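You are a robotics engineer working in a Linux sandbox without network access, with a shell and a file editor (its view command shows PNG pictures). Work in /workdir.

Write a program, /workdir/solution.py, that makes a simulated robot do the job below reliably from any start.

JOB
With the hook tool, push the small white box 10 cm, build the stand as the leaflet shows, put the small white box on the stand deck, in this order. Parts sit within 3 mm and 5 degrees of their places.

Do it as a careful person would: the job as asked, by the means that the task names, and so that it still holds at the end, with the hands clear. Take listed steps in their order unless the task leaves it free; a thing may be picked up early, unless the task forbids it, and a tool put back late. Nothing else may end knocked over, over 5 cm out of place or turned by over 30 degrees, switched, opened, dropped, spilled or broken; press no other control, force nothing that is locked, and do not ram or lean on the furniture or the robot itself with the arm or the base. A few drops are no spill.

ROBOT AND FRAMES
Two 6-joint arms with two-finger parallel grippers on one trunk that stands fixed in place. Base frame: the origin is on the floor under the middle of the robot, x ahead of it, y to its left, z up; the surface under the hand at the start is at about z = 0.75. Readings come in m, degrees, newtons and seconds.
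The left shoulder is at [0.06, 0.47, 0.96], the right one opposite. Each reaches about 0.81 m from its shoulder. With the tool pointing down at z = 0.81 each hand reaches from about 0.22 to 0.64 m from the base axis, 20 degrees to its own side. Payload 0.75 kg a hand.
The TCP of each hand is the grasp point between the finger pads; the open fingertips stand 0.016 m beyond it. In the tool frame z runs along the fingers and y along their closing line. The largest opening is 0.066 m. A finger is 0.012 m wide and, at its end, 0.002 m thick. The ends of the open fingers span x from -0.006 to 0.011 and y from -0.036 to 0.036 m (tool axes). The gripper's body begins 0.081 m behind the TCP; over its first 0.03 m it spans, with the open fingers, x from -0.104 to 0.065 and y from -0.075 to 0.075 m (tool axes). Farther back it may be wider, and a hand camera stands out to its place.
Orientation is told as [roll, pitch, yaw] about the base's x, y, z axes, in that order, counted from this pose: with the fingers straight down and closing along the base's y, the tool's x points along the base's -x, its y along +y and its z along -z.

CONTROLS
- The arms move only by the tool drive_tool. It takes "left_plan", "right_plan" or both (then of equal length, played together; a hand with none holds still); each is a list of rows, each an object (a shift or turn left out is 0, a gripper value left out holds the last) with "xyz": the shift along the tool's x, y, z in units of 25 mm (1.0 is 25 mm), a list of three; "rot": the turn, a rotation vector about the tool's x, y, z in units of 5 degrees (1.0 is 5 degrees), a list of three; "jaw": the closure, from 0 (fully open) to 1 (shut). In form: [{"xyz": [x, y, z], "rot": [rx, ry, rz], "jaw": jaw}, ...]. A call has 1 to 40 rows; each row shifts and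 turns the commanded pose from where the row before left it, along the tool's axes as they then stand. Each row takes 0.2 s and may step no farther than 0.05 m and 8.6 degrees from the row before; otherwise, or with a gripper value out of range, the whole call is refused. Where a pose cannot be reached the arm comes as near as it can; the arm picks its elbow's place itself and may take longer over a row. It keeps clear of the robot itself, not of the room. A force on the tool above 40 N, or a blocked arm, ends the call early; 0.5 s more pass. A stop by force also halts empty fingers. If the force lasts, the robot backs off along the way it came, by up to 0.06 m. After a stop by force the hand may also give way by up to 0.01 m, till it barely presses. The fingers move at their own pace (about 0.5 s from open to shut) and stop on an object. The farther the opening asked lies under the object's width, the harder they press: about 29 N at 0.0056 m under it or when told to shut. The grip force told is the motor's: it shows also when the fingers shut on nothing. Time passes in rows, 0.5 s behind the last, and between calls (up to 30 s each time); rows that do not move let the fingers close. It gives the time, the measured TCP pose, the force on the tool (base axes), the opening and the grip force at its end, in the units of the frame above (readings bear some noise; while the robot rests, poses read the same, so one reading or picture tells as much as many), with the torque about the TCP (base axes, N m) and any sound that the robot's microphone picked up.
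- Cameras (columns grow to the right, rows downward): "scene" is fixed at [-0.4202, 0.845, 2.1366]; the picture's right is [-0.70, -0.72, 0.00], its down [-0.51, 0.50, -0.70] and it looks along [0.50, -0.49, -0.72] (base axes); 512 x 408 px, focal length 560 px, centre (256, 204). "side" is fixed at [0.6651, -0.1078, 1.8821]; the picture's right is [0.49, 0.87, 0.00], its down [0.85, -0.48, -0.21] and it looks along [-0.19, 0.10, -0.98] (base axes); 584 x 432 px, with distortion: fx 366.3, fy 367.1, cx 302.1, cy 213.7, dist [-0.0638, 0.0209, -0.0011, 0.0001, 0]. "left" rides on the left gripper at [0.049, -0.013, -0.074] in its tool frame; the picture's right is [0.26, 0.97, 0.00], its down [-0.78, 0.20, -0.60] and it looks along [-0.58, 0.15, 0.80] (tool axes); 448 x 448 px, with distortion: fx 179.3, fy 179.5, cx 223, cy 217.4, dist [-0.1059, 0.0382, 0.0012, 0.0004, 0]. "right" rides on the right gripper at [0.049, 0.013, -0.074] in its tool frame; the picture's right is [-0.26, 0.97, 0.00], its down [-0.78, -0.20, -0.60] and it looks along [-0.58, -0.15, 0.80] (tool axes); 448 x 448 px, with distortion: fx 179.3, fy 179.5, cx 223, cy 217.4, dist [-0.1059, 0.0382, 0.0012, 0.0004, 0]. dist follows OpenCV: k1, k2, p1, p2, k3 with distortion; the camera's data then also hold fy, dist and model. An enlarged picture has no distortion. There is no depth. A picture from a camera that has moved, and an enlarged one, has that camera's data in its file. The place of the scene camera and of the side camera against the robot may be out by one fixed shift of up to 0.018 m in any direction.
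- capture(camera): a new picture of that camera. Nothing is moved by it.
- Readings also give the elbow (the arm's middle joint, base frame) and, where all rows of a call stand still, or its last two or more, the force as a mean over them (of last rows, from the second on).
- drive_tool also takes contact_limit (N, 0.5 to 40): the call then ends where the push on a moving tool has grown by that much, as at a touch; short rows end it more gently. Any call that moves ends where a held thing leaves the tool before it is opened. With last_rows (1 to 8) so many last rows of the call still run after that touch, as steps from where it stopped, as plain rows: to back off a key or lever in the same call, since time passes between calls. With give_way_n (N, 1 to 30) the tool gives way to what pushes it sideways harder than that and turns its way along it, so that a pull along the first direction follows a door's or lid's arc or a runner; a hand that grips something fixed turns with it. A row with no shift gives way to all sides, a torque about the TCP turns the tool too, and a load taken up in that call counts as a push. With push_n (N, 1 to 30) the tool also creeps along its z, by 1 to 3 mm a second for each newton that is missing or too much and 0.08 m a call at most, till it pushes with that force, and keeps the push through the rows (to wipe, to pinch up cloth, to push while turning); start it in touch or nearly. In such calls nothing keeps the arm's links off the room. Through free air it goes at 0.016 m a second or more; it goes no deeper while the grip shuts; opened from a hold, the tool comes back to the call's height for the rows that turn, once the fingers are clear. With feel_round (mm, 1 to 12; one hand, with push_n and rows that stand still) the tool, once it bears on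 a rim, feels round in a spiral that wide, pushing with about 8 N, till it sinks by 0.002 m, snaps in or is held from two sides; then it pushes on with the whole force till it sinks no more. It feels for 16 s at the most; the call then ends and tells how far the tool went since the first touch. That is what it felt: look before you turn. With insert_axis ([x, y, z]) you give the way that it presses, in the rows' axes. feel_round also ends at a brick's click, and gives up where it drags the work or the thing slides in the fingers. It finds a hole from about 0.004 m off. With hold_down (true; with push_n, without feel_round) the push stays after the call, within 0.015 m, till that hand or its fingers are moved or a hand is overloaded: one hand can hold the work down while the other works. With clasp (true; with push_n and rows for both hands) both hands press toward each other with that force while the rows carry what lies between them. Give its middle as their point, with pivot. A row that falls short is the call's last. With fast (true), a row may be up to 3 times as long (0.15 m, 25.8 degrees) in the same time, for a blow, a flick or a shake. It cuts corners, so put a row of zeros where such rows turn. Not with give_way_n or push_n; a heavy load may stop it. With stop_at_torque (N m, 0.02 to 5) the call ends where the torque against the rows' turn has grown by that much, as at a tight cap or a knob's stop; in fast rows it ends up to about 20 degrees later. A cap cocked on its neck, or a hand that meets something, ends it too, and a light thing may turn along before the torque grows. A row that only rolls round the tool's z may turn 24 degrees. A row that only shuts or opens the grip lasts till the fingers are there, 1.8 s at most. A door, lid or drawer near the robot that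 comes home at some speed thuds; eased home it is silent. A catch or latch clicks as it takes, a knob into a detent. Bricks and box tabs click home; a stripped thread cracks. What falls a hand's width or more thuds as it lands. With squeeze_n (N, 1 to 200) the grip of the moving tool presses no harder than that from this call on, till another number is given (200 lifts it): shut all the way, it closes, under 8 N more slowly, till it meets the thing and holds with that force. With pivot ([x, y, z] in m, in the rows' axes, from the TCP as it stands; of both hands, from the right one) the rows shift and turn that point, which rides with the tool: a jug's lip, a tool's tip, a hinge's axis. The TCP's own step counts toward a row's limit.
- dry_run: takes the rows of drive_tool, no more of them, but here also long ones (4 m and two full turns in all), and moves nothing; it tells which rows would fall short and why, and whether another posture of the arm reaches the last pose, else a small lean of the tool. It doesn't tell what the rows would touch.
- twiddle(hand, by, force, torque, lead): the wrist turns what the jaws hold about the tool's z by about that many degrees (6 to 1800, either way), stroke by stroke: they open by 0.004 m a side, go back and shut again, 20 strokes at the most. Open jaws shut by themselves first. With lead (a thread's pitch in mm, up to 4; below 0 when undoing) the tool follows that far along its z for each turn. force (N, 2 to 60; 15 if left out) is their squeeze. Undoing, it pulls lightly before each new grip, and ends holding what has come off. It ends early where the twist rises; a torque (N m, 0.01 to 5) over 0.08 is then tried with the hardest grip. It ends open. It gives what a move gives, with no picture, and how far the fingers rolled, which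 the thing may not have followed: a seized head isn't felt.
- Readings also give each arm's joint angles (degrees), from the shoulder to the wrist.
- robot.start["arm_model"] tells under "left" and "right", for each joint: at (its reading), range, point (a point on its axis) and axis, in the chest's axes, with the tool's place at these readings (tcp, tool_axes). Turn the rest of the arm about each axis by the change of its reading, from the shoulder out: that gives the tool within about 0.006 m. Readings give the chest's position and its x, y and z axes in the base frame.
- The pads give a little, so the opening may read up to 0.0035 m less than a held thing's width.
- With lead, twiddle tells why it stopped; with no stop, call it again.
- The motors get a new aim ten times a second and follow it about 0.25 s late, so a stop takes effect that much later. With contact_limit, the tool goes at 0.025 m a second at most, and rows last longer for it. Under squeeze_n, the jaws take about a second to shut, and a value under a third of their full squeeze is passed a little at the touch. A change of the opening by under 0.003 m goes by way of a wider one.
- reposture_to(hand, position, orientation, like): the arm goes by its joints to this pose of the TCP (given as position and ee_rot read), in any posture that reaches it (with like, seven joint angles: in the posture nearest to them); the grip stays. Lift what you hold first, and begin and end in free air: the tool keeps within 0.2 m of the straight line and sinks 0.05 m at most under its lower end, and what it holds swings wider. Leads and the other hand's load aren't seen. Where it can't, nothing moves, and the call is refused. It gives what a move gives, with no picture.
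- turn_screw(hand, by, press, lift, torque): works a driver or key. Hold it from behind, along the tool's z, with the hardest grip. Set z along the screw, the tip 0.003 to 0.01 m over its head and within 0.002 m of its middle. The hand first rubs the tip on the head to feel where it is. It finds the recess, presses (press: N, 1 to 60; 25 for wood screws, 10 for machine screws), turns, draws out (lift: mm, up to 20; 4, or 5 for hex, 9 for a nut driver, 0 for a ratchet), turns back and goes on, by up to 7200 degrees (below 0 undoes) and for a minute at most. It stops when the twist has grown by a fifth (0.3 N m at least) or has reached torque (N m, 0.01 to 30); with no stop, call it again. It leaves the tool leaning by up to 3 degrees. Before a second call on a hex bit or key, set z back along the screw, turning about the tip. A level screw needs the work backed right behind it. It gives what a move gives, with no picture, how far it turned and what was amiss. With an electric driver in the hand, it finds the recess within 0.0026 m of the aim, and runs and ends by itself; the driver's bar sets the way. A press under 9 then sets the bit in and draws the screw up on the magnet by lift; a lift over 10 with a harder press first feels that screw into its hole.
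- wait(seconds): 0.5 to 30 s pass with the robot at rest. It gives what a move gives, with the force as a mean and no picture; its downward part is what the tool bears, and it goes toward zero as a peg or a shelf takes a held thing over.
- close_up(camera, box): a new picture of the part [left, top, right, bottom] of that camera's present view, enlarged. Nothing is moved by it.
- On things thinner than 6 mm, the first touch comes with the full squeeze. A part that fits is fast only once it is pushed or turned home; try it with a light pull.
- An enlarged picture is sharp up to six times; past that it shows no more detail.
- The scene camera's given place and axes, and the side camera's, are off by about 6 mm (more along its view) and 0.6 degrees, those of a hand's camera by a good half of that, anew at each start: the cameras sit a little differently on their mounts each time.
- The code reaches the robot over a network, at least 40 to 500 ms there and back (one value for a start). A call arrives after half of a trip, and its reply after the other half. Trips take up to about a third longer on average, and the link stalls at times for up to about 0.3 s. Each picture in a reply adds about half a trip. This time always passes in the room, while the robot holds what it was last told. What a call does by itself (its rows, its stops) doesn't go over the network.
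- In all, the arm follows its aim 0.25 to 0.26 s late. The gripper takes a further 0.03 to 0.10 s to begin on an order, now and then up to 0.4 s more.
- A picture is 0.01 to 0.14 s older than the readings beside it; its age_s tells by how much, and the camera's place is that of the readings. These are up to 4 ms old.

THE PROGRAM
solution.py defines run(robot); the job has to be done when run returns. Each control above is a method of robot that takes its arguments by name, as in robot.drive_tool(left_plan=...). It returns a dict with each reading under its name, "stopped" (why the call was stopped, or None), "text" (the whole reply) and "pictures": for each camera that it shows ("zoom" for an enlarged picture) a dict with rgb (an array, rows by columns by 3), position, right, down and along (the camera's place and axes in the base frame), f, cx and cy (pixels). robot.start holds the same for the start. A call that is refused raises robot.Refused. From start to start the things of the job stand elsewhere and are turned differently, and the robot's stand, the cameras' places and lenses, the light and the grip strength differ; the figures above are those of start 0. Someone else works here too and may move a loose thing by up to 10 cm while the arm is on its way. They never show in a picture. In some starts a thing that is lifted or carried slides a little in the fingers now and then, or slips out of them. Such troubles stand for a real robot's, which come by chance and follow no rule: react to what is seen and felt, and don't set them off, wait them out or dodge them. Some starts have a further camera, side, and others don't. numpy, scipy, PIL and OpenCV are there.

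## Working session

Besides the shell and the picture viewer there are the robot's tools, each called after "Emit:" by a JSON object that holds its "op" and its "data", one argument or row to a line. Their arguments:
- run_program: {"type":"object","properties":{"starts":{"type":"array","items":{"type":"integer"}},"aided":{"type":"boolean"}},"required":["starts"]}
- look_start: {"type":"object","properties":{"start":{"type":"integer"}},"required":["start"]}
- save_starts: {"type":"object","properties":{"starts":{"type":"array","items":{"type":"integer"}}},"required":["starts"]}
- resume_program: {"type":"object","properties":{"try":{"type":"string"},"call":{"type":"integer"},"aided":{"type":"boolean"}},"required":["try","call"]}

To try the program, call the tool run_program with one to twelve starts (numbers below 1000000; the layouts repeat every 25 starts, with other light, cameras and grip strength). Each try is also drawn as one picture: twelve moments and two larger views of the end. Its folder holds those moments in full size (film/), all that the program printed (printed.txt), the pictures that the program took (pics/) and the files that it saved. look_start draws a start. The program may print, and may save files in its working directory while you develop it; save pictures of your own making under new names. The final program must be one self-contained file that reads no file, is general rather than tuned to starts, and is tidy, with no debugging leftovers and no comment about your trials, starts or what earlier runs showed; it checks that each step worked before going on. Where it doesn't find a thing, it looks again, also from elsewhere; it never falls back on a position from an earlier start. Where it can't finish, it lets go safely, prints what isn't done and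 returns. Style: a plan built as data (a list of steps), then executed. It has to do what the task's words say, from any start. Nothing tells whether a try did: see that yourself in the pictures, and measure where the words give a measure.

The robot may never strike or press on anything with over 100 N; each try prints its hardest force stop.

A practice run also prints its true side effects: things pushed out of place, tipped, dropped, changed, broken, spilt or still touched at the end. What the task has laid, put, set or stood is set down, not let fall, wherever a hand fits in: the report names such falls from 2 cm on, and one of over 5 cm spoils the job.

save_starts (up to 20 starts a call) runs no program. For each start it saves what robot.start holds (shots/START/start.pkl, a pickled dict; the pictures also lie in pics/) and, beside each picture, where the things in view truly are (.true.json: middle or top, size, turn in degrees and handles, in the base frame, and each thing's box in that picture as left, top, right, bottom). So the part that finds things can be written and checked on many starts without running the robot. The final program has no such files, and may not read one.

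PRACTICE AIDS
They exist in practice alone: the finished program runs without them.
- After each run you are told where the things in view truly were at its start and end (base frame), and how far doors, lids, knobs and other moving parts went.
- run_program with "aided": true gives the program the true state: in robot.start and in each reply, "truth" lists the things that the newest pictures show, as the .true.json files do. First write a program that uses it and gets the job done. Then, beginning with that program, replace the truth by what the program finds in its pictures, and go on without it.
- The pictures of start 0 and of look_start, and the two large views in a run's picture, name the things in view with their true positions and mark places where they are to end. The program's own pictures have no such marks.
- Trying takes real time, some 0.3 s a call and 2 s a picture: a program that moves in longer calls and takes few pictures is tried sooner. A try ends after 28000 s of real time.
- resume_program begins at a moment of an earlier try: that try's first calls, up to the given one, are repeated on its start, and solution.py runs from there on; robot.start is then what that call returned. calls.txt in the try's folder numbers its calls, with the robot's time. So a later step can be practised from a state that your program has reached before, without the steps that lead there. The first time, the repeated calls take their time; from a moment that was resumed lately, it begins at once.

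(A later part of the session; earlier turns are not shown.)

```bash
cd /workdir; awk 'length>120 {print FILENAME": "$0}' src/*.py; grep -n "wrap" src/*.py; wc src/*.py; cat dev/build.py
```

```text
src/45_seek.py:         if len(kept) < count and all(length(place(frame, balls) - place(other, balls)).max() > 4 * step for other in kept):
src/50_arm.py:         """Lead the joints along a path. Friction alone can trip the force stop of an outstretched arm; it then goes on."""
src/55_things.py:     """Steep grips suit a rod that stands. Flat ones, with the fingertips and also at other heights, suit one that lies."""
src/55_things.py:     steep = [pinch(height * Z, attitude(0, tilt * DEG), 0.036, width, abs(tilt - 24) / 100) for tilt in (25, 10, -10, 40)]
src/60_bench.py:         """The gaps from an arm and its load to each body, to the table and to other gear, at each set of joint angles."""
src/60_bench.py:         if not self.face(arm, np.vstack([ring, (ring + spot) / 2]), 0.3 + thing.radius / 2, thing.slant, self.things, used):
src/60_bench.py:         for (middle, reach), (stance, fold) in itertools.product(self.ledges(thing, spot) + [(spot, span)], thing.stances):
src/60_bench.py:             poses += [thing.unspun(found.pose) for found in fits[:1] if found.quality > (0.42 if thing.colour else 0.55)]
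src/65_calibrate.py:         fits = [refit(BASE, guess, LOOSE, picture, guess) for guess in guesses(BASE, base.stances, picture, middle, 0.14, 3)]
src/70_handle.py:     shifts = np.array([way * heading(homeward + skew * DEG) for way in (0.02, 0.035, 0.05) for skew in range(-60, 61, 20)])
src/70_handle.py:     """Put a part on at one of its homes on a support, where it sinks by a depth; press it with forces till it clicks."""
src/80_job.py:         grips = max(box_ease(bench, shifted(track[-1], 0.012 * heading(bearing(outward))), AWAY), min(-3, 3 - 10 * length(outward)))
src/90_run.py:     """After a failure, bring the hands clear of the things; to start afresh, they also park and set down their loads."""
src/10_geometry.py:98:def wrap(angle, period=2 * np.pi):
  119   388  2917 src/10_geometry.py
  217  1117  8946 src/20_solids.py
  120   758  6017 src/30_pictures.py
   78   663  4762 src/40_shapes.py
   59   417  3387 src/45_seek.py
  252  1572 12531 src/50_arm.py
  171  1050  7479 src/55_things.py
  235  1689 13510 src/60_bench.py
   66   405  3354 src/65_calibrate.py
  345  2022 15588 src/70_handle.py
  303  1763 13545 src/80_job.py
   81   323  2880 src/90_run.py
 2046 12167 94916 total
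import sys,glob
s=''.join(open(f).read() for f in sorted(glob.glob('/workdir/src/*.py')))
for f in sys.argv[1:]: s+=open('/workdir/dev/'+f+'.py').read()
compile(s,'solution.py','exec'); open('/workdir/solution.py','w').write(s); print(len(s.split('\n')),'lines')
```

```bash
cd /workdir; cat src/70_handle.py
```

```text
# ---------------------------------------------------------------- taking and putting

IN_HAND = (0.006, 0.0006, 0.006, 0.1, 0.2, 0.03)
SLIPS = ([pose(0.012 * way) for way in (Z, -Z, X, -X, Z - X / 2, 2 * Z - X)]
         + [pose(axes=turn(sign * angle * DEG * Y)) for angle in range(15, 91, 15) for sign in (1, -1)])
PECKS = 0.0012 * np.array([(0, 0, 0), (0, 0, 0), X, -X, Y, -Y, X + Y, -X - Y, X - Y, Y - X])


def approach(tool, grip):
    """The poses by which the open hand comes to a grip: above it, beside it and on it."""
    beside = tool @ pose(grip.entry * X)
    return beside @ pose(-0.045 * Z), beside, tool


def merits(bench, arm, paths, apart, opening):
    """How well an arm can pass through each of some equally long lists of poses; -inf where it can't."""
    leeways = np.array([min(map(arm.leeway, path)) for path in paths])
    result, open_ways = np.full(len(paths), -np.inf), np.flatnonzero(leeways > 0)
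    if len(open_ways):
        joints = np.array([[arm.backward(tool) for tool in paths[index]] for index in open_ways])
        gaps = bench.gaps(arm, joints.reshape(-1, 6), [*apart, bench.other(arm)], opening)
        gaps = gaps.reshape(*joints.shape[:2], -1).min(1)
        merit = (0.25 * np.log(np.minimum(leeways[open_ways] / (25 * DEG), 1)) - 40 * np.maximum(0.012 - gaps, 0).sum(1)
                 - abs(joints[:, -1]) @ (0, 0, 0, 0.1, 0, 0.04))
        result[open_ways] = np.where(gaps.min(1) > -0.001, merit, -np.inf)
    return result


def ways(bench, thing, frames, grips=None):
    """For each arm and grip that can hold a thing at one of some poses: the merit and the best tool pose."""
    found = {}
    for arm, grip in itertools.product(bench.arms, grips or thing.grips):
        tools = [frame @ turning @ grip.tool for frame in frames for turning in thing.spins]
        paths = [(shifted(tool, 0.03 * Z), *approach(tool, grip)) for tool in tools]
        merit = merits(bench, arm, paths, [thing], grip.opening) - grip.cost / 2
        if merit.max() > -np.inf:
            found[arm, grip] = merit.max(), tools[merit.argmax()]
    return found


def ease(bench, thing, frame, other, **changes):
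    """How well a thing could be gripped at a pose, with the hands empty and another thing changed."""
    supposed = copy.copy(bench)
    supposed.arms = supposed.left, supposed.right = [copy.copy(arm) for arm in bench.arms]
    supposed.left.load = supposed.right.load = None
    supposed.things = [replace(other, **changes) if each is other else each for each in bench.things]
    return max((merit for merit, _ in ways(supposed, thing, [frame]).values()), default=-np.inf)


def places(bench, thing, near, gap=0.012):
    """Poses at which a thing lies free, tilted as at the pose near; those that move it least come first."""
    middle, steps = place(near, thing.centre), [0.002 * k * abs(k) + 0.015 * k for k in range(-10, 11)]
    yaws = [0] if thing.fold == ROUND and near[2, 2] > 0.9 else np.arange(-180, 180, 12) * DEG
    moves = sorted(itertools.product(steps, steps, yaws), key=lambda move: length(move * np.r_[1, 1, thing.radius / 2]))
    for first in range(0, len(moves), 100):
        frames = [shifted(turned(near, yaw * Z, middle), (x, y, 0)) for x, y, yaw in moves[first:first + 100]]
        yield from itertools.compress(frames, bench.room(thing, frames) > gap)


def see_hold(bench, arm):
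    """See how the load sits in the fingers, where it may have slid or swivelled; tells whether that is clear."""
    thing, pad, guess, bodies = arm.load, arm.tool @ pose(PAD), arm.tool @ arm.hold, bench.bodies(arm)
    if not arm.holds:
        raise Failed(f"the {thing.name} has left the fingers")
    picture = arm.picture(surround(thing.shape, guess, 0.014))
    found = refit(thing.shape, guess, IN_HAND, picture, pad, bodies)
    for slip in SLIPS:
        if found.quality < 0.76:
            other = refit(thing.shape, pad @ slip @ inverse(pad) @ guess, IN_HAND, picture, pad, bodies, 1)
            if other.quality > found.quality + 0.08 and other.hits > 0.9 * found.hits:
                found = other
    if found.quality > 0.52:
        arm.hold = inverse(arm.tool) @ found.pose
    thing.pose = arm.tool @ arm.hold
    return found.quality > 0.52


def check_hold(bench, arm, play=20 * DEG):
    before = arm.hold
    if not see_hold(bench, arm):
        raise Failed(f"it isn't clear how the {arm.load.name} is held")
    if length(turn_vector(inverse(before) @ arm.hold)) > play:
        raise Failed(f"the {arm.load.name} has swivelled in the fingers")


def take(bench, arm, thing, grip, tool):
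    """Shut a hand on a thing, after a last look at it from close by."""
    hold = inverse(tool) @ thing.pose
    bench.park(bench.other(arm))
    arm.open_to(WIDEST)
    bench.go(arm, approach(tool, grip)[0])
    if not bench.sight(arm, thing):
        raise Failed(f"the {thing.name} isn't seen where it was")
    _, beside, tool = approach(thing.pose @ inverse(hold), grip)
    arm.open_to(grip.opening)
    arm.glide(beside @ pose(-0.004 * Z), 0.006)
    arm.settle(beside, 0.001)
    if grip.entry:
        arm.nudge(tool)
    arm.load, arm.grip, arm.hold = thing, grip, shifted(hold, place(inverse(arm.tool), tool[:3, 3]) * (1, 0, 1))
    thing.rest_on(None)
    thing.fallen = False
    arm.shut(thing.squeeze)
    if not arm.holds:
        raise Failed(f"the fingers have missed the {thing.name}")


def lift(bench, arm):
    """Draw the load straight up out of its place; if it doesn't hang true it is put back, unless it would topple."""
    start, hold, slim = arm.tool, arm.hold, arm.load.fold == ROUND
    arm.rise(0.03, 0.004)
    try:
        check_hold(bench, arm, (20 if slim else 10) * DEG)
    except Failed:
        if arm.holds and not slim:
            arm.glide(start, 0.003)
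            arm.hold = hold
            release(arm)
        raise


def release(arm):
    """Open the fingers and take them away from the load."""
    thing, grip = arm.load, arm.grip
    thing.pose = arm.tool @ arm.hold
    if not arm.holds:
        thing.lose()
        thing.fallen = grip not in thing.knobs
    arm.load = None
    above, beside, _ = approach(arm.tool, grip)
    arm.open_to(grip.opening)
    if grip.entry:
        arm.glide(beside, 0.004)
    arm.glide(above, 0.006)
    arm.open_to(WIDEST)


def drag(bench, thing, shift):
    """Draw a thing over the table by its leading knob, raised a little and with a finger behind it."""
    tools, options, way = [thing.pose @ grip.tool for grip in thing.knobs], [], unit(shift)
    paths = [(*approach(tool, grip), shifted(tool, shift)) for tool, grip in zip(tools, thing.knobs)]
    for arm in bench.arms:
        reach = merits(bench, arm, paths, [thing], thing.knobs[0].opening)
        options += [(merit - grip.cost + 10 * (tool[:3, 3] - thing.middle) @ way + 1.5 * (tool[:3, 1] @ way) ** 2,
                     arm, grip, tool) for merit, grip, tool in zip(reach, thing.knobs, tools)]
    merit, arm, grip, tool = max(options, key=lambda option: option[0])
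    if merit == -np.inf:
        raise Failed(f"no hand can reach the {thing.name}")
    take(bench, arm, thing, grip, tool)
    start = arm.tool
    for step, pace in ((0.004 * Z, 0.002), (shift + 0.004 * Z, 0.005), (shift, 0.002)):
        arm.glide(shifted(start, step), pace)
    release(arm)
    bench.look(thing)


def draw_near(bench, thing):
    """Draw a thing that is out of reach toward the nearer shoulder, by a way that is free."""
    homeward = bearing(min((arm.shoulder - thing.middle for arm in bench.arms), key=length))
    shifts = np.array([way * heading(homeward + skew * DEG) for way in (0.02, 0.035, 0.05) for skew in range(-60, 61, 20)])
    room = bench.room(thing, [shifted(thing.pose, shift) for shift in shifts])
    drag(bench, thing, shifts[np.argmax(shifts @ heading(homeward) + 5 * np.minimum(room, 0.01))])


def fetch(bench, thing, goals, grips=None):
    """Take up a thing so that it can be brought to one of some poses, if need be after setting it down elsewhere.

    Where grips are given, it ends up in one of these.
    """
    for _ in range(4):
        if bench.holder(thing):
            break
        bench.look(thing)
        stop, picks, puts = None, ways(bench, thing, [thing.pose]), ways(bench, thing, goals, grips)
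        if thing.knobs and not picks:
            draw_near(bench, thing)
            continue
        if not picks or not puts:
            raise Failed(f"no hand can reach the {thing.name}" + (" at its place" if picks else ""))
        if not picks.keys() & puts.keys():
            stop, puts = stopover(bench, thing, picks, puts)
        arm, grip = max(picks.keys() & puts.keys(), key=lambda key: picks[key][0] + puts[key][0])
        take(bench, arm, thing, grip, picks[arm, grip][1])
        lift(bench, arm)
        if stop is not None:
            lay(bench, arm, best_goal(bench, arm, [stop]))
    if not bench.holder(thing):
        raise Failed(f"the {thing.name} doesn't come to lie as it should")
    return bench.holder(thing)


def stopover(bench, thing, picks, puts):
    """A free place at which a thing can pass from one of some grips to one of some others, and the ways there."""
    for stop in itertools.islice(places(bench, thing, thing.pose), 0, 4000, 7):
        there = ways(bench, thing, [stop])
        if there.keys() & picks.keys() and any(there[key][0] > -1.3 for key in there.keys() & puts.keys()):
            return stop, there
    raise Failed(f"no grip takes the {thing.name} to its place")


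def carry_merits(bench, arm, frames):
    """How well an arm can bring its load to each of some poses, and let go there."""
    paths = [approach(frame @ inverse(arm.hold), arm.grip) for frame in frames]
    return merits(bench, arm, paths, [arm.load], arm.grip.opening)


def best_goal(bench, arm, goals):
    """The one of some poses, or of their turns that look alike, to which an arm brings its load best."""
    frames = [goal @ turning for goal in goals for turning in arm.load.spins]
    merit = carry_merits(bench, arm, frames)
    if merit.max() == -np.inf:
        raise Failed(f"the {arm.load.name} can't be brought to its place as it is held")
    return frames[merit.argmax()]


def lay(bench, arm, goal):
    """Set the load down at a pose."""
    bench.park(bench.other(arm))
    bench.go(arm, shifted(goal, 0.025 * Z) @ inverse(arm.hold))
    see_hold(bench, arm)
    tool = goal @ inverse(arm.hold)
    arm.glide(shifted(tool, 0.008 * Z), 0.004)
    with contextlib.suppress(Failed):
        arm.settle(shifted(tool, 0.005 * Z), 0.001)
    arm.glide(shifted(tool, -0.002 * Z), 0.002)
    release(arm)


def carry(bench, thing, goals, grips=None):
    """Take a thing to the best of some poses, which is returned."""
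    arm = fetch(bench, thing, goals, grips)
    goal = best_goal(bench, arm, goals)
    lay(bench, arm, goal)
    return goal


def set_aside(bench, arm):
    """Set the load down where it came from, or else at a free place near by, at worst tilted as it is.

    A leg stands only in its tray.
    """
    thing, held = arm.load, pose(axes=(arm.tool @ arm.hold)[:3, :3])
    balls = cover(thing.shape, held)
    stances = [stance for stance, _ in thing.stances[thing.shape is LEG:]]
    stances.append(shifted(held, (0.002 + (balls[:, 3] - balls[:, 2]).max()) * Z))
    *spots, makeshifts = (itertools.islice(places(bench, thing, flat(*arm.tool[:2, 3]) @ stance), 0, 2000, 7)
                          for stance in stances)
    for frame in itertools.chain([thing.home] * (thing.fold == ROUND), *zip(*spots), makeshifts):
        if carry_merits(bench, arm, [frame @ turning for turning in thing.spins]).max() > -np.inf:
            return lay(bench, arm, best_goal(bench, arm, [frame]))
    raise Failed(f"there is no room for the {thing.name}")


def watch(bench, arm, thing):
    """See whether a thing is still about where it was; where the load hides it, the other hand goes to look."""
    seen = bench.confirm(thing)
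    bench.park(bench.other(arm))
    return seen


def bring(bench, arm, target, plan):
    """Carry the load over a target, and see that this hasn't been moved meanwhile.

    plan gives the poses that the load is to take there; they are returned in the target's frame.
    """
    for wary in (True, True, False):
        known, frames = target.pose, plan()
        tool = frames[0] @ inverse(arm.hold)
        bench.park(bench.other(arm))
        bench.go(arm, arm.forward(arm.raised(arm.backward(tool), tool[2, 3] + max(0.08, arm.load.radius / 2))))
        check_hold(bench, arm)
        if not wary or watch(bench, arm, target) and length((target.pose - known)[:3, 3]) < 0.008:
            return [inverse(known) @ frame for frame in frames]
        bench.park(arm)
        bench.look(target)


def sits(thing, home, play):
    """Whether a thing was last seen at a home on its support: 3 mm up or down and a play sideways at most."""
    balls = cover(thing.shape, thing.local)
    misses = min((balls - cover(thing.shape, home @ turning) for turning in thing.spins), key=np.linalg.norm)
    return abs(misses[:, 2]).max() < 0.003 and length(misses[:, :2]).max() < play


def check_seat(bench, arm, thing, support, home):
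    """See that a thing that was just let go sits at a home on a support; in doubt, look again from farther off."""
    thing.rest_on(support)
    bench.sight(arm, support)
    if bench.sight(arm, thing) and sits(thing, home, 0.005):
        return
    thing.local = home
    for each in (support, thing):
        bench.look(each)
    thing.rest_on(support)
    if not sits(thing, home, 0.007):
        thing.rest_on(None)
        raise Failed(f"the {thing.name} doesn't sit at its place")


def seat(bench, thing, support, homes, depth, forces=()):
    """Put a part on at one of its homes on a support, where it sinks by a depth; press it with forces till it clicks."""
    arm = fetch(bench, thing, [support.pose @ home for home in homes])
    home, = bring(bench, arm, support, lambda: [best_goal(bench, arm, [support.pose @ home for home in homes])])

    def tool(above, offset=0.0):
        return shifted(support.pose @ home, above * Z + offset) @ inverse(arm.hold)

    def height():
        return (arm.tool - tool(0))[2, 3]

    def peck(offset):
        """Try to put the part on at an offset; tells whether it went home."""
        arm.settle(tool(depth + 0.002, offset), 0.0006, place(arm.hold, feet))
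        arm.glide(tool(depth - 0.006, offset), 0.002)
        if height() > depth - 0.003:
            return False
        arm.glide(tool(0, offset), 0.002)
        for force in forces:
            if not link.clicked and -0.004 < height() < (0.008 if force <= 4 else 0.003):
                arm.press(tool(0, offset), force, foot())
        return link.clicked if forces else height() < 0.003

    def foot():
        return (support.pose @ home)[:3, 3]

    link, feet = bench.link, np.c_[SOCKETS, [0] * 4] * (thing.fold != ROUND)
    link.clicked = False
    arm.glide(tool(depth + 0.025))
    for offset in PECKS:
        arm.glide(tool(depth + 0.008), 0.005)
        arm.nudge(tool(depth + 0.006))
        if not watch(bench, arm, support):
            raise Failed(f"the {support.name} isn't seen where it was")
        check_hold(bench, arm)
        if peck(offset):
            break
    else:
        raise Failed(f"the {thing.name} doesn't go on")
    arm.press(shifted(arm.tool, -0.001 * Z), 2, foot())
    release(arm)
    if forces and not link.clicked:
        raise Failed(f"the {thing.name} has come loose again")
    check_seat(bench, arm, thing, support, home)
```

```bash
cd /workdir; cat src/80_job.py
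```

```text
# ---------------------------------------------------------------- the steps of the job

PUSH, ELBOW_ROOM = 0.107, 0.21
AWAY = pose(9 * Z)
ON_EDGE = turned(pose(BOX_SIDE * X), -55 * DEG * Y, BOX_SIDE / 2 * X)
DECK_HOMES = [flat(0, 0, yaw, SOCKET_TOP - SPIGOT + SHOULDER) for yaw in (0, np.pi)]
CONTACTS = ([flat(0, y, yaw * DEG, 0) for y, yaw in ((0.135, 0), (0.11, 0), (0.135, 180))]
            + [flat(x, 0, yaw * DEG, 0) for x in (0.28, 0.385) for yaw in (90, -90)])


def survey(bench):
    """Find the things whose place isn't known."""
    for thing in bench.things:
        if not thing.known:
            bench.look(thing)
        if thing.home is None:
            thing.home = thing.pose


def box_ease(bench, box_pose, hook_pose):
    return ease(bench, bench.box, box_pose, bench.hook, local=hook_pose)


def pushed(bench):
    return np.zeros(3) if bench.push_origin is None else bench.box.middle - bench.push_origin


def strokes(bench):
    """Ways to push the box the rest of its way: a merit and the hook's poses above, before, midway and after."""
    box, hook, found = bench.box, bench.hook, []
    middle = box.pose[:3, 3]
    gone, site = pushed(bench), bench.base.pose[:3, 3] + base_shift(bench)
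    for skew in np.arange(0, 360, 15) * DEG:
        yaw = bearing(box.pose[:, 0]) + skew
        way, corner = heading(yaw), abs(np.sin(2 * skew))
        left = np.sqrt(max(0, (gone @ way) ** 2 - gone @ gone + PUSH ** 2)) - gone @ way
        track = [flat(*(middle + share * left * way)[:2], yaw) for share in (0.3, 0.6, 1)]
        gap = bench.room(box, track, [hook]).min() - 0.015 * corner
        if gap < 0.003:
            continue
        outward = min((track[-1][:3, 3] - arm.shoulder for arm in bench.arms), key=length)
        grips = max(box_ease(bench, shifted(track[-1], 0.012 * heading(bearing(outward))), AWAY), min(-3, 3 - 10 * length(outward)))
        undone = max(0, PUSH - 0.005 - length((track[-1] - box.home)[:3, 3]))
        crowding = max(0, ELBOW_ROOM - length(track[-1][:3, 3] - site))
        merit = grips - 0.5 * corner + 20 * min(gap, 0.02) - 10 * (left + undone + crowding)
        for contact, lean, slope, height in itertools.product(CONTACTS, range(-24, 25, 8), (-12, 0, 12), (0.03, 0.04)):
            tilted = pose(axes=turn(slope * DEG * X) @ turn(lean * DEG * Y)) @ inverse(contact)
            touch = flat(*(middle - (BOX_SIDE / 2 + PIPE) * way)[:2], yaw, TABLE + height) @ tilted
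            balls = cover(HOOK, touch)
            if (balls[:, 2] - balls[:, 3]).min() > TABLE + 0.004:
                back = -(0.018 + 0.014 * corner) * way
                found.append((merit - (abs(lean) + 2 * abs(slope)) / 150 - 10 * height,
                              [shifted(touch, shift) for shift in (back + 0.07 * Z, back, left / 2 * way, left * way)]))
    return found


def best_stroke(bench, holds):
    """The best of the ways to push, and the best of some holds for it; a hold has an arm, a pose and a merit."""
    options = strokes(bench)
    frames = [frame for _, stroke in options for frame in stroke]
    room = bench.room(bench.hook, frames, [bench.box]).reshape(-1, 4).min(1) if options else []
    options = [(merit + 30 * min(gap, 0.02), stroke) for (merit, stroke), gap in zip(options, room) if gap > 0.004]
    best = (-np.inf, None, None)
    for key, (arm, hold, ease) in holds.items():
        paths = [[frame @ inverse(hold) for frame in stroke] for _, stroke in options]
        reach = merits(bench, arm, paths, [bench.hook, bench.box], 2 * PIPE)
        best = max([best] + [(ease + own + merit, key, stroke) for own, (merit, stroke) in zip(reach, options)],
                   key=lambda option: option[0])
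    return best[1:]


def take_hook(bench):
    """Take the hook with a grip that suits a stroke; while there is none, draw the hook nearer."""
    hook = bench.hook
    bench.look(hook)
    for _ in range(3):
        picks = ways(bench, hook, [hook.pose])
        holds = {(arm, grip): (arm, inverse(grip.tool), merit) for (arm, grip), (merit, _) in picks.items()}
        pick, _ = best_stroke(bench, holds)
        if pick:
            arm, grip = pick
            take(bench, arm, hook, grip, picks[pick][1])
            lift(bench, arm)
            return arm
        draw_near(bench, hook)
    raise Failed("no grip on the hook suits a free way to push the box")


def held_stroke(bench, arm):
    """The poses of the hook before, midway and after the best stroke, as an arm holds it."""
    _, stroke = best_stroke(bench, {arm: (arm, arm.hold, 0)})
    if not stroke:
        raise Failed("there is no free way to push the box")
    return stroke[1:]


def sweep(bench, arm, before, midway, after):
    """Lower the hook behind the box and push through poses of the tool; a look at the box sets the last bit."""
    box, travel = bench.box, 2 * (after - midway)[:3, 3]
    way, rest = unit(travel), min(0.016, length(travel) / 3)
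    for height in (0.06, 0.01):
        arm.glide(shifted(before, height * Z))
    arm.settle(before, 0.002)
    arm.glide(shifted(after, -rest * way), 0.004)
    box.pose = shifted(box.pose, travel - rest * way)
    if any(bench.sight(arm, box, box.pose @ spin(yaw * DEG)) for yaw in (0, 15, -15, 30, -30, 45)):
        rest = np.clip(PUSH - length(pushed(bench)), 0, 0.03)
        after = shifted(after, ((arm.tool - after)[:3, 3] @ way + rest) * way)
    box.pose = shifted(box.pose, rest * way)
    arm.glide(after, 0.002)
    arm.nudge(after)
    arm.glide(shifted(after, -0.015 * way))
    arm.rise(0.07)


def push_box(bench):
    """Push the box till it has gone its way; the way counts anew if the box isn't where the hook left it."""
    box = bench.box
    for _ in range(5):
        expected = box.middle
        bench.look(box)
        if length(box.middle - expected) > 0.04:
            bench.push_origin = None
        if length(pushed(bench)) > PUSH - 0.0035:
            box.home = box.pose
            return
        arm = bench.holder(bench.hook) or take_hook(bench)
        stroke = bring(bench, arm, box, lambda: held_stroke(bench, arm))
        if bench.push_origin is None:
            bench.push_origin = box.middle
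        sweep(bench, arm, *(box.pose @ frame @ inverse(arm.hold) for frame in stroke))
    raise Failed("the box doesn't go far enough")


def lay_hook(bench):
    """Lay the hook down as near to its home as it leaves the box free to be gripped and the base to be drawn."""
    hook, box = bench.hook, bench.box
    free, shift = box_ease(bench, box.pose, AWAY), base_shift(bench)
    if not bench.holder(hook) and box_ease(bench, box.pose, hook.pose) >= free - 0.6:
        return
    arm = fetch(bench, hook, [hook.pose])
    for loss, gap in ((0.1, 0.012), (0.5, 0.006)):
        for frame in places(bench, hook, hook.home, gap):
            if (carry_merits(bench, arm, [frame]) > -0.8 - loss and track_gap(bench, hook, frame, shift) > 2 * gap
                    and box_ease(bench, box.pose, frame) >= free - loss):
                lay(bench, arm, frame)
                return bench.look(hook)
    raise Failed("there is no room for the hook")


def return_hook(bench):
    """Lay the hook back at its home, or as near to it as the hands reach."""
    hook = bench.hook
    spots = itertools.chain([hook.home], places(bench, hook, hook.home, 0.005))
    home = next((frame for frame in spots if ways(bench, hook, [frame])), hook.home)
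    for _ in range(3):
        if not bench.holder(hook) and length(cover(HOOK, hook.pose) - cover(HOOK, home)).max() < 0.035:
            return
        carry(bench, hook, [home])
        bench.look(hook)
    raise Failed("the hook isn't back at its place")


def farness(bench, point):
    return max(length((point - arm.shoulder)[:2]) for arm in bench.arms)


def base_track(bench, shift):
    """Poses through which the base may swing while it is drawn."""
    return [shifted(bench.base.pose, share * shift) @ spin(share * yaw * DEG)
            for share in np.linspace(0.2, 1, 5) for yaw in (-35, 0, 35)]


def small_things(bench):
    return [bench.box, *bench.posts.values()]


def base_shift(bench):
    """The shift that takes the base to a free place that both hands reach; zero if they reach it already."""
    base, nearest = bench.base, bench.field[0][0] + 0.05
    limit, options = max(0.55, farness(bench, nearest * X) + 0.015), []
    if farness(bench, base.middle) < limit + 0.02:
        return np.zeros(3)
    for x, y in itertools.product(nearest + np.arange(0, 0.13, 0.015), np.arange(-0.075, 0.08, 0.015)):
        spot = np.array([x, y, TABLE])
        shift = spot - base.pose[:3, 3]
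        if farness(bench, spot) < limit:
            options.append((12 * min(bench.room(base, base_track(bench, shift)).min(), 0.03) - 0.1 * length(shift)
                            + 1.5 * min(ELBOW_ROOM, *(length(thing.middle - spot) for thing in small_things(bench)))
                            - 4 * max(farness(bench, spot), 0.53), shift))
    return max(options, key=lambda option: option[0])[1]


def track_gap(bench, thing, frame, shift):
    return gaps_to(cover(thing.shape, frame), [(BASE, each) for each in base_track(bench, shift)]).min()


def hinders(bench, thing, shift):
    """Whether a thing is in the way of the base's shift or, with none, would be hard to grip beside the stand."""
    if shift.any():
        return track_gap(bench, thing, thing.pose, shift) < 0.005 and bool(ways(bench, thing, [thing.pose]))
    return ease(bench, thing, thing.pose, bench.base, shape=STAND) < ease(bench, thing, thing.pose, bench.base) - 0.4


def move_away(bench, thing, shift):
    """Set a thing down at a free place that is clear of the base's way."""
    spots = (frame for frame in places(bench, thing, thing.home, 0.025)
             if track_gap(bench, thing, frame, shift) > 0.015 + thing.radius and ways(bench, thing, [frame]))
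    stand = {"shape": STAND, "local": shifted(bench.base.pose, shift)}
    spot = max(itertools.islice(spots, 8), key=lambda frame: ease(bench, thing, frame, bench.base, **stand))
    carry(bench, thing, [spot])
    bench.look(thing)
    thing.home = thing.pose


def draw_base(bench):
    """Draw the base by its leading socket to where both hands reach it, moving small things out of its way."""
    for _ in range(5):
        if base_shift(bench).any():
            bench.look(bench.base)
        shift = base_shift(bench)
        for thing in small_things(bench):
            if bench.holder(thing) or hinders(bench, thing, shift):
                move_away(bench, thing, shift)
        if not shift.any():
            return
        drag(bench, bench.base, shift)
    raise Failed("the base doesn't come within reach")


def fit_leg(bench, index):
    """Press a leg into the free socket that is farthest away."""
    base = bench.base
    if not bench.holder(bench.legs[index]):
        draw_base(bench)
    taken = [leg.local[:2, 3] for leg in bench.legs if leg.support]
    homes = [pose((*at, SOCKET_TOP - SPIGOT)) for at in SOCKETS if all(length(other - at) > 0.02 for other in taken)]
    home = max(homes, key=lambda home: length((base.pose @ home)[:3, 3] - bench.left.shoulder))
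    seat(bench, bench.legs[index], base, [home], SPIGOT, (4, 8, 12, 18))


def fit_deck(bench):
    seat(bench, bench.deck, bench.base, DECK_HOMES, LEG_TOP - SHOULDER)


def fit_post(bench, colour):
    home = pose((*PINS[colour], DECK_TOP))
    seat(bench, bench.posts[colour], bench.deck, [home], PIN_TOP - DECK_TOP, (2, 4, 6, 8, 11))


def check_deck(bench):
    """Put the deck on again if the work on it has raised it off the legs."""
    deck, used = bench.deck, []
    for _ in range(3 * (deck.support is bench.base)):
        if bench.view(deck, deck.pose, used) and sits(deck, DECK_HOMES[0], np.inf):
            return
    fit_deck(bench)


def right_box(bench):
    """While the box's lid isn't on top, set the box down on an edge so that it settles on the next face."""
    box = bench.box
    for _ in range(5):
        frame = tipped(box)
        if frame is None:
            return
        spots = itertools.islice(places(bench, box, flat(*frame[:2, 3]), 0.04), 0, 3000, 11)
        goals = [spot @ ON_EDGE for spot in spots if bench.room(box, [spot @ pose(BOX_SIDE / 2 * X)]) > 0.02]
        box.pose, box.fold = frame, 1
        box.grips = [replace(grip, tool=spin(yaw * DEG) @ grip.tool) for grip in BOX_GRIPS for yaw in range(0, 360, 90)]
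        try:
            box.pose = carry(bench, box, goals, box.grips[::4]) @ inverse(ON_EDGE)
        finally:
            box.fold, box.grips = 4, BOX_GRIPS
        bench.look(box)
    raise Failed("the box doesn't come to stand upright")


def put_box(bench):
    box, deck, middle = bench.box, bench.deck, pose((0, -0.004, DECK_TOP))
    if not bench.holder(box):
        bench.look(box)
        if box_ease(bench, box.pose, AWAY) == -np.inf and box.pose[2, 3] < TABLE + 0.01:
            bench.push_origin = None
            push_box(bench)
        lay_hook(bench)
        right_box(bench)
    arm = fetch(bench, box, [deck.pose @ middle])
    home, = bring(bench, arm, deck, lambda: [best_goal(bench, arm, [deck.pose @ middle])])
    lay(bench, arm, deck.pose @ home)
    check_seat(bench, arm, box, deck, home)
    if tipped(box) is not None:
        raise Failed("the box lies on its side")


def clear_hands(bench):
    """Park both arms; one of them may have to wait for the other."""
    with contextlib.suppress(Failed):
        bench.park(bench.left)
    bench.park(bench.right)
    bench.park(bench.left)
```

```bash
cd /workdir; cat src/90_run.py
```

```text
# ---------------------------------------------------------------- the plan

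PLAN = [
    ("clear the hands", clear_hands),
    ("calibrate the arms", calibrate),
    ("find the things", survey),
    ("push the box with the hook", push_box),
    ("lay the hook down", lay_hook),
    ("draw the base within reach", draw_base),
    *[(f"press leg {index + 1} into the base", fit_leg, index) for index in range(len(SOCKETS))],
    ("put the deck on the legs", fit_deck),
    *[(f"press the {colour} post on its pin", fit_post, colour) for colour in PINS],
    ("see that the deck still sits", check_deck),
    ("put the box on the deck", put_box),
    ("put the hook back", return_hook),
    ("clear the hands", clear_hands),
]


def back_off(bench, arm):
    """Bring a hand clear of the things; what it has lost or was only drawing is to be sought anew."""
    thing, arm.trim = arm.load, np.zeros(3)
    if thing and (not arm.holds or arm.grip in thing.knobs):
        release(arm)
        thing.lose()
    elif thing:
        arm.rise(0.03, 0.004)
    elif bench.gaps(arm, [arm.joints], floor=bench.floor).min() < 0.015:
        arm.glide(arm.tool @ pose(-0.04 * Z), 0.006)
        arm.open_to(WIDEST)


def recover(bench, afresh):
    """After a failure, bring the hands clear of the things; to start afresh, they also park and set down their loads."""
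    for arm in bench.arms:
        with contextlib.suppress(Failed):
            back_off(bench, arm)
    if afresh:
        with contextlib.suppress(Failed):
            clear_hands(bench)
        for arm in bench.arms:
            if arm.load:
                set_aside(bench, arm)


def give_up(bench):
    """Lower each load till it all but touches, let go of it and clear the hands."""
    for arm in bench.arms:
        if arm.load:
            tools = [shifted(arm.tool, -drop * Z) for drop in np.arange(0, 0.5, 0.003)]
            touching = bench.gaps(arm, list(map(arm.backward, tools))).min(1) < 0.003
            arm.glide(tools[touching.argmax()], 0.004)
            release(arm)
    clear_hands(bench)


def attempt(bench, words, action, *arguments):
    """Do a step, trying again whatever goes wrong; tells whether it is done."""
    for failures in range(6):
        try:
            if failures and bench.base.home is not None:
                survey(bench)
            action(bench, *arguments)
            return True
        except Exception as trouble:
            print(f"Trying to {words}: {trouble}.")
            recover(bench, afresh=failures % 2)
    return False


def run(robot):
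    bench = Bench(robot)
    for index, step in enumerate(PLAN):
        if not attempt(bench, *step):
            attempt(bench, "let go", give_up)
            print("Not done:", "; ".join(words for words, *_ in PLAN[index:-1]))
            return
    print("Done.")
```

```bash
cd /workdir; sed -n 90,106p src/10_geometry.py; grep -n -B3 -A3 "len(kept) < count" src/45_seek.py; grep -n -B2 -A22 "Lead the joints" src/50_arm.py; grep -n -B2 -A8 "Steep grips suit" src/55_things.py; cat src/65_calibrate.py
```

```text
def bearing(vector):
    return np.arctan2(vector[1], vector[0])


def heading(angle):
    return np.array([np.cos(angle), np.sin(angle), 0.0])


def wrap(angle, period=2 * np.pi):
    return (angle + period / 2) % period - period / 2


def angle_between(a, b):
    return np.arccos(np.clip(unit(a) @ unit(b), -1, 1))


def swing(a, b):
54-            ranked.append((scores.max(), shifted(frame, shifts[scores.argmax()])))
55-    kept = []
56-    for _, frame in sorted(ranked, key=lambda entry: -entry[0]):
57:        if len(kept) < count and all(length(place(frame, balls) - place(other, balls)).max() > 4 * step for other in kept):
58-            kept.append(frame)
59-    return kept
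172-
173-    def follow(self, path, rests=0):
174:        """Lead the joints along a path. Friction alone can trip the force stop of an outstretched arm; it then goes on."""
175-        for last in (False, False, False, True):
176-            try:
177-                return self.drive(self.rows(path) + [{}] * rests)
178-            except Failed as trouble:
179-                if last or "force" not in str(trouble) or self.joints[2] > 58 * DEG:
180-                    raise
181-                path = path[length(path - self.joints).argmin():]
182-
183-    def glide(self, goal, pace=0.01):
184-        """Move the tool straight to a pose, with steps of about pace."""
185-        start = self.tool
186-        way = untwist(inverse(start) @ goal)
187-        count = 2 + int(max(length(way[:3]), 0.2 * length(way[3:])) / pace)
188-        path = [between(start, goal, share) for share in eased(count)]
189-        if min(map(self.leeway, path)) < -8 * DEG:
190-            raise Failed(f"the {self.side} arm can't reach that far")
191-        self.follow([self.backward(tool) for tool in path], rests=1)
192-
193-    def rise(self, height, pace=0.01):
194-        self.glide(self.forward(self.raised(self.joints, self.tool[2, 3] + height)), pace)
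195-
196-    def nudge(self, goal):
27-
28-def rod_grips(height, width, *others):
29:    """Steep grips suit a rod that stands. Flat ones, with the fingertips and also at other heights, suit one that lies."""
30-    steep = [pinch(height * Z, attitude(0, tilt * DEG), 0.036, width, abs(tilt - 24) / 100) for tilt in (25, 10, -10, 40)]
31-    return steep + [pinch(at * Z - 0.0035 * axes[:, 2], axes, 0.028, width, 0.8 + 20 * abs(at - height))
32-                    for at in (height, *others) for tilt in (55, -55, 90, -90) for axes in [attitude(0, tilt * DEG)]]
33-
34-
35-def knob_grips(knobs, height, width):
36-    """Grips on round knobs, by which a thing can be drawn over the table."""
37-    return [pinch(np.r_[at, height], attitude(yaw * DEG, tilt * DEG), width + 0.024, width, tilt / 200)


# ---------------------------------------------------------------- calibration

def adjust(bench, sightings):
    """Fit joint offsets, camera mounts and the base's place to sightings of the base; returns the misfit."""
    doubt = np.r_[0.05, 0.05, 0.2, np.tile([0.02, 0.01, 0.01] + [0.05] * 3 + [0.003] * 3 + [0.006] * 3, 2)]
    start = flat(*bench.base.pose[:2, 3], bearing(bench.base.pose[:, 0]))

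    def residuals(x):
        x = x * doubt
        bench.base.pose = start @ flat(*x[:3], z=0)
        for arm, own in zip(bench.arms, x[3:].reshape(2, 12)):
            arm.offsets, arm.mount = own[:6], arm.nominal_mount @ twist(own[6:])
        misses = [untwist(inverse(bench.base.pose) @ arm.forward(read + arm.offsets) @ arm.mount @ seen)
                  / (length(seen[:3, 3]) / 0.22) ** 2 for arm, read, seen in sightings]
        return (np.array(misses) / ([0.0003] * 3 + [0.002] * 3)).ravel(), 1.0

    x = solve(residuals, np.zeros(len(doubt)), (1e4, 1e4, 30, 8, 5))
    return np.sqrt(np.mean(residuals(x)[0] ** 2))


def sight_base(bench, arm, middle):
    """Fit the base in a new picture of an arm that may be some degrees out."""
    base = bench.base
    picture = arm.picture(middle + np.c_[SQUARE, [0] * 4] * (0.11 if base.known else 0.2))
    found = refit(BASE, base.pose, LOOSE, picture, base.pose) if base.known else Fit(None)
    if found.quality < 0.8:
        fits = [refit(BASE, guess, LOOSE, picture, guess) for guess in guesses(BASE, base.stances, picture, middle, 0.14, 3)]
        found = max(fits + [found], key=lambda found: found.quality)
    if found.quality < 0.7 or found.shown < 0.5:
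        return None
    if base.known and found.pose[:3, 0] @ base.pose[:3, 0] < 0:
        found.pose = found.pose @ spin(np.pi)
    return picture, found.pose


def calibrate(bench):
    """Show the base to both cameras from many postures, and learn how far the readings are out."""
    base, sightings = bench.base, []
    base.lose()
    for arm in bench.arms:
        arm.offsets, arm.mount = np.zeros(6), arm.nominal_mount
    spots = [base.middle] + [np.array([x, y, TABLE]) for x in (0.45, 0.3, 0.6) for y in (0.04, -0.2, 0.28)]
    for arm in (bench.right, bench.left):
        bench.park(bench.other(arm))
        visited, count = [], 0
        while count < 7:
            if len(visited) > 18:
                raise Failed(f"the {arm.side} camera doesn't find the base")
            middle = base.middle if base.known else spots[len(visited) % len(spots)]
            views = bench.viewpoints(arm, middle, 0.25 if count else 0.34)
            if count:
                view = max(views, key=lambda view: length((view - visited) * (3, 2, 2, 1, 1.5, 0.8)).min())
            else:
                view = min(views, key=lambda view: arm.forward(view)[2, 2] + 0.03 * length(view - arm.joints)
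                           + sum(length(view - other) < 0.5 for other in visited))
            bench.go(arm, arm.forward(view))
            visited.append(view)
            seen = sight_base(bench, arm, middle)
            if seen:
                picture, base.pose = seen
                sightings.append((arm, arm.joints - arm.offsets, inverse(picture.camera) @ base.pose))
                count += 1
                if adjust(bench, sightings) > 3:
                    raise Failed("the views of the base don't agree")
```

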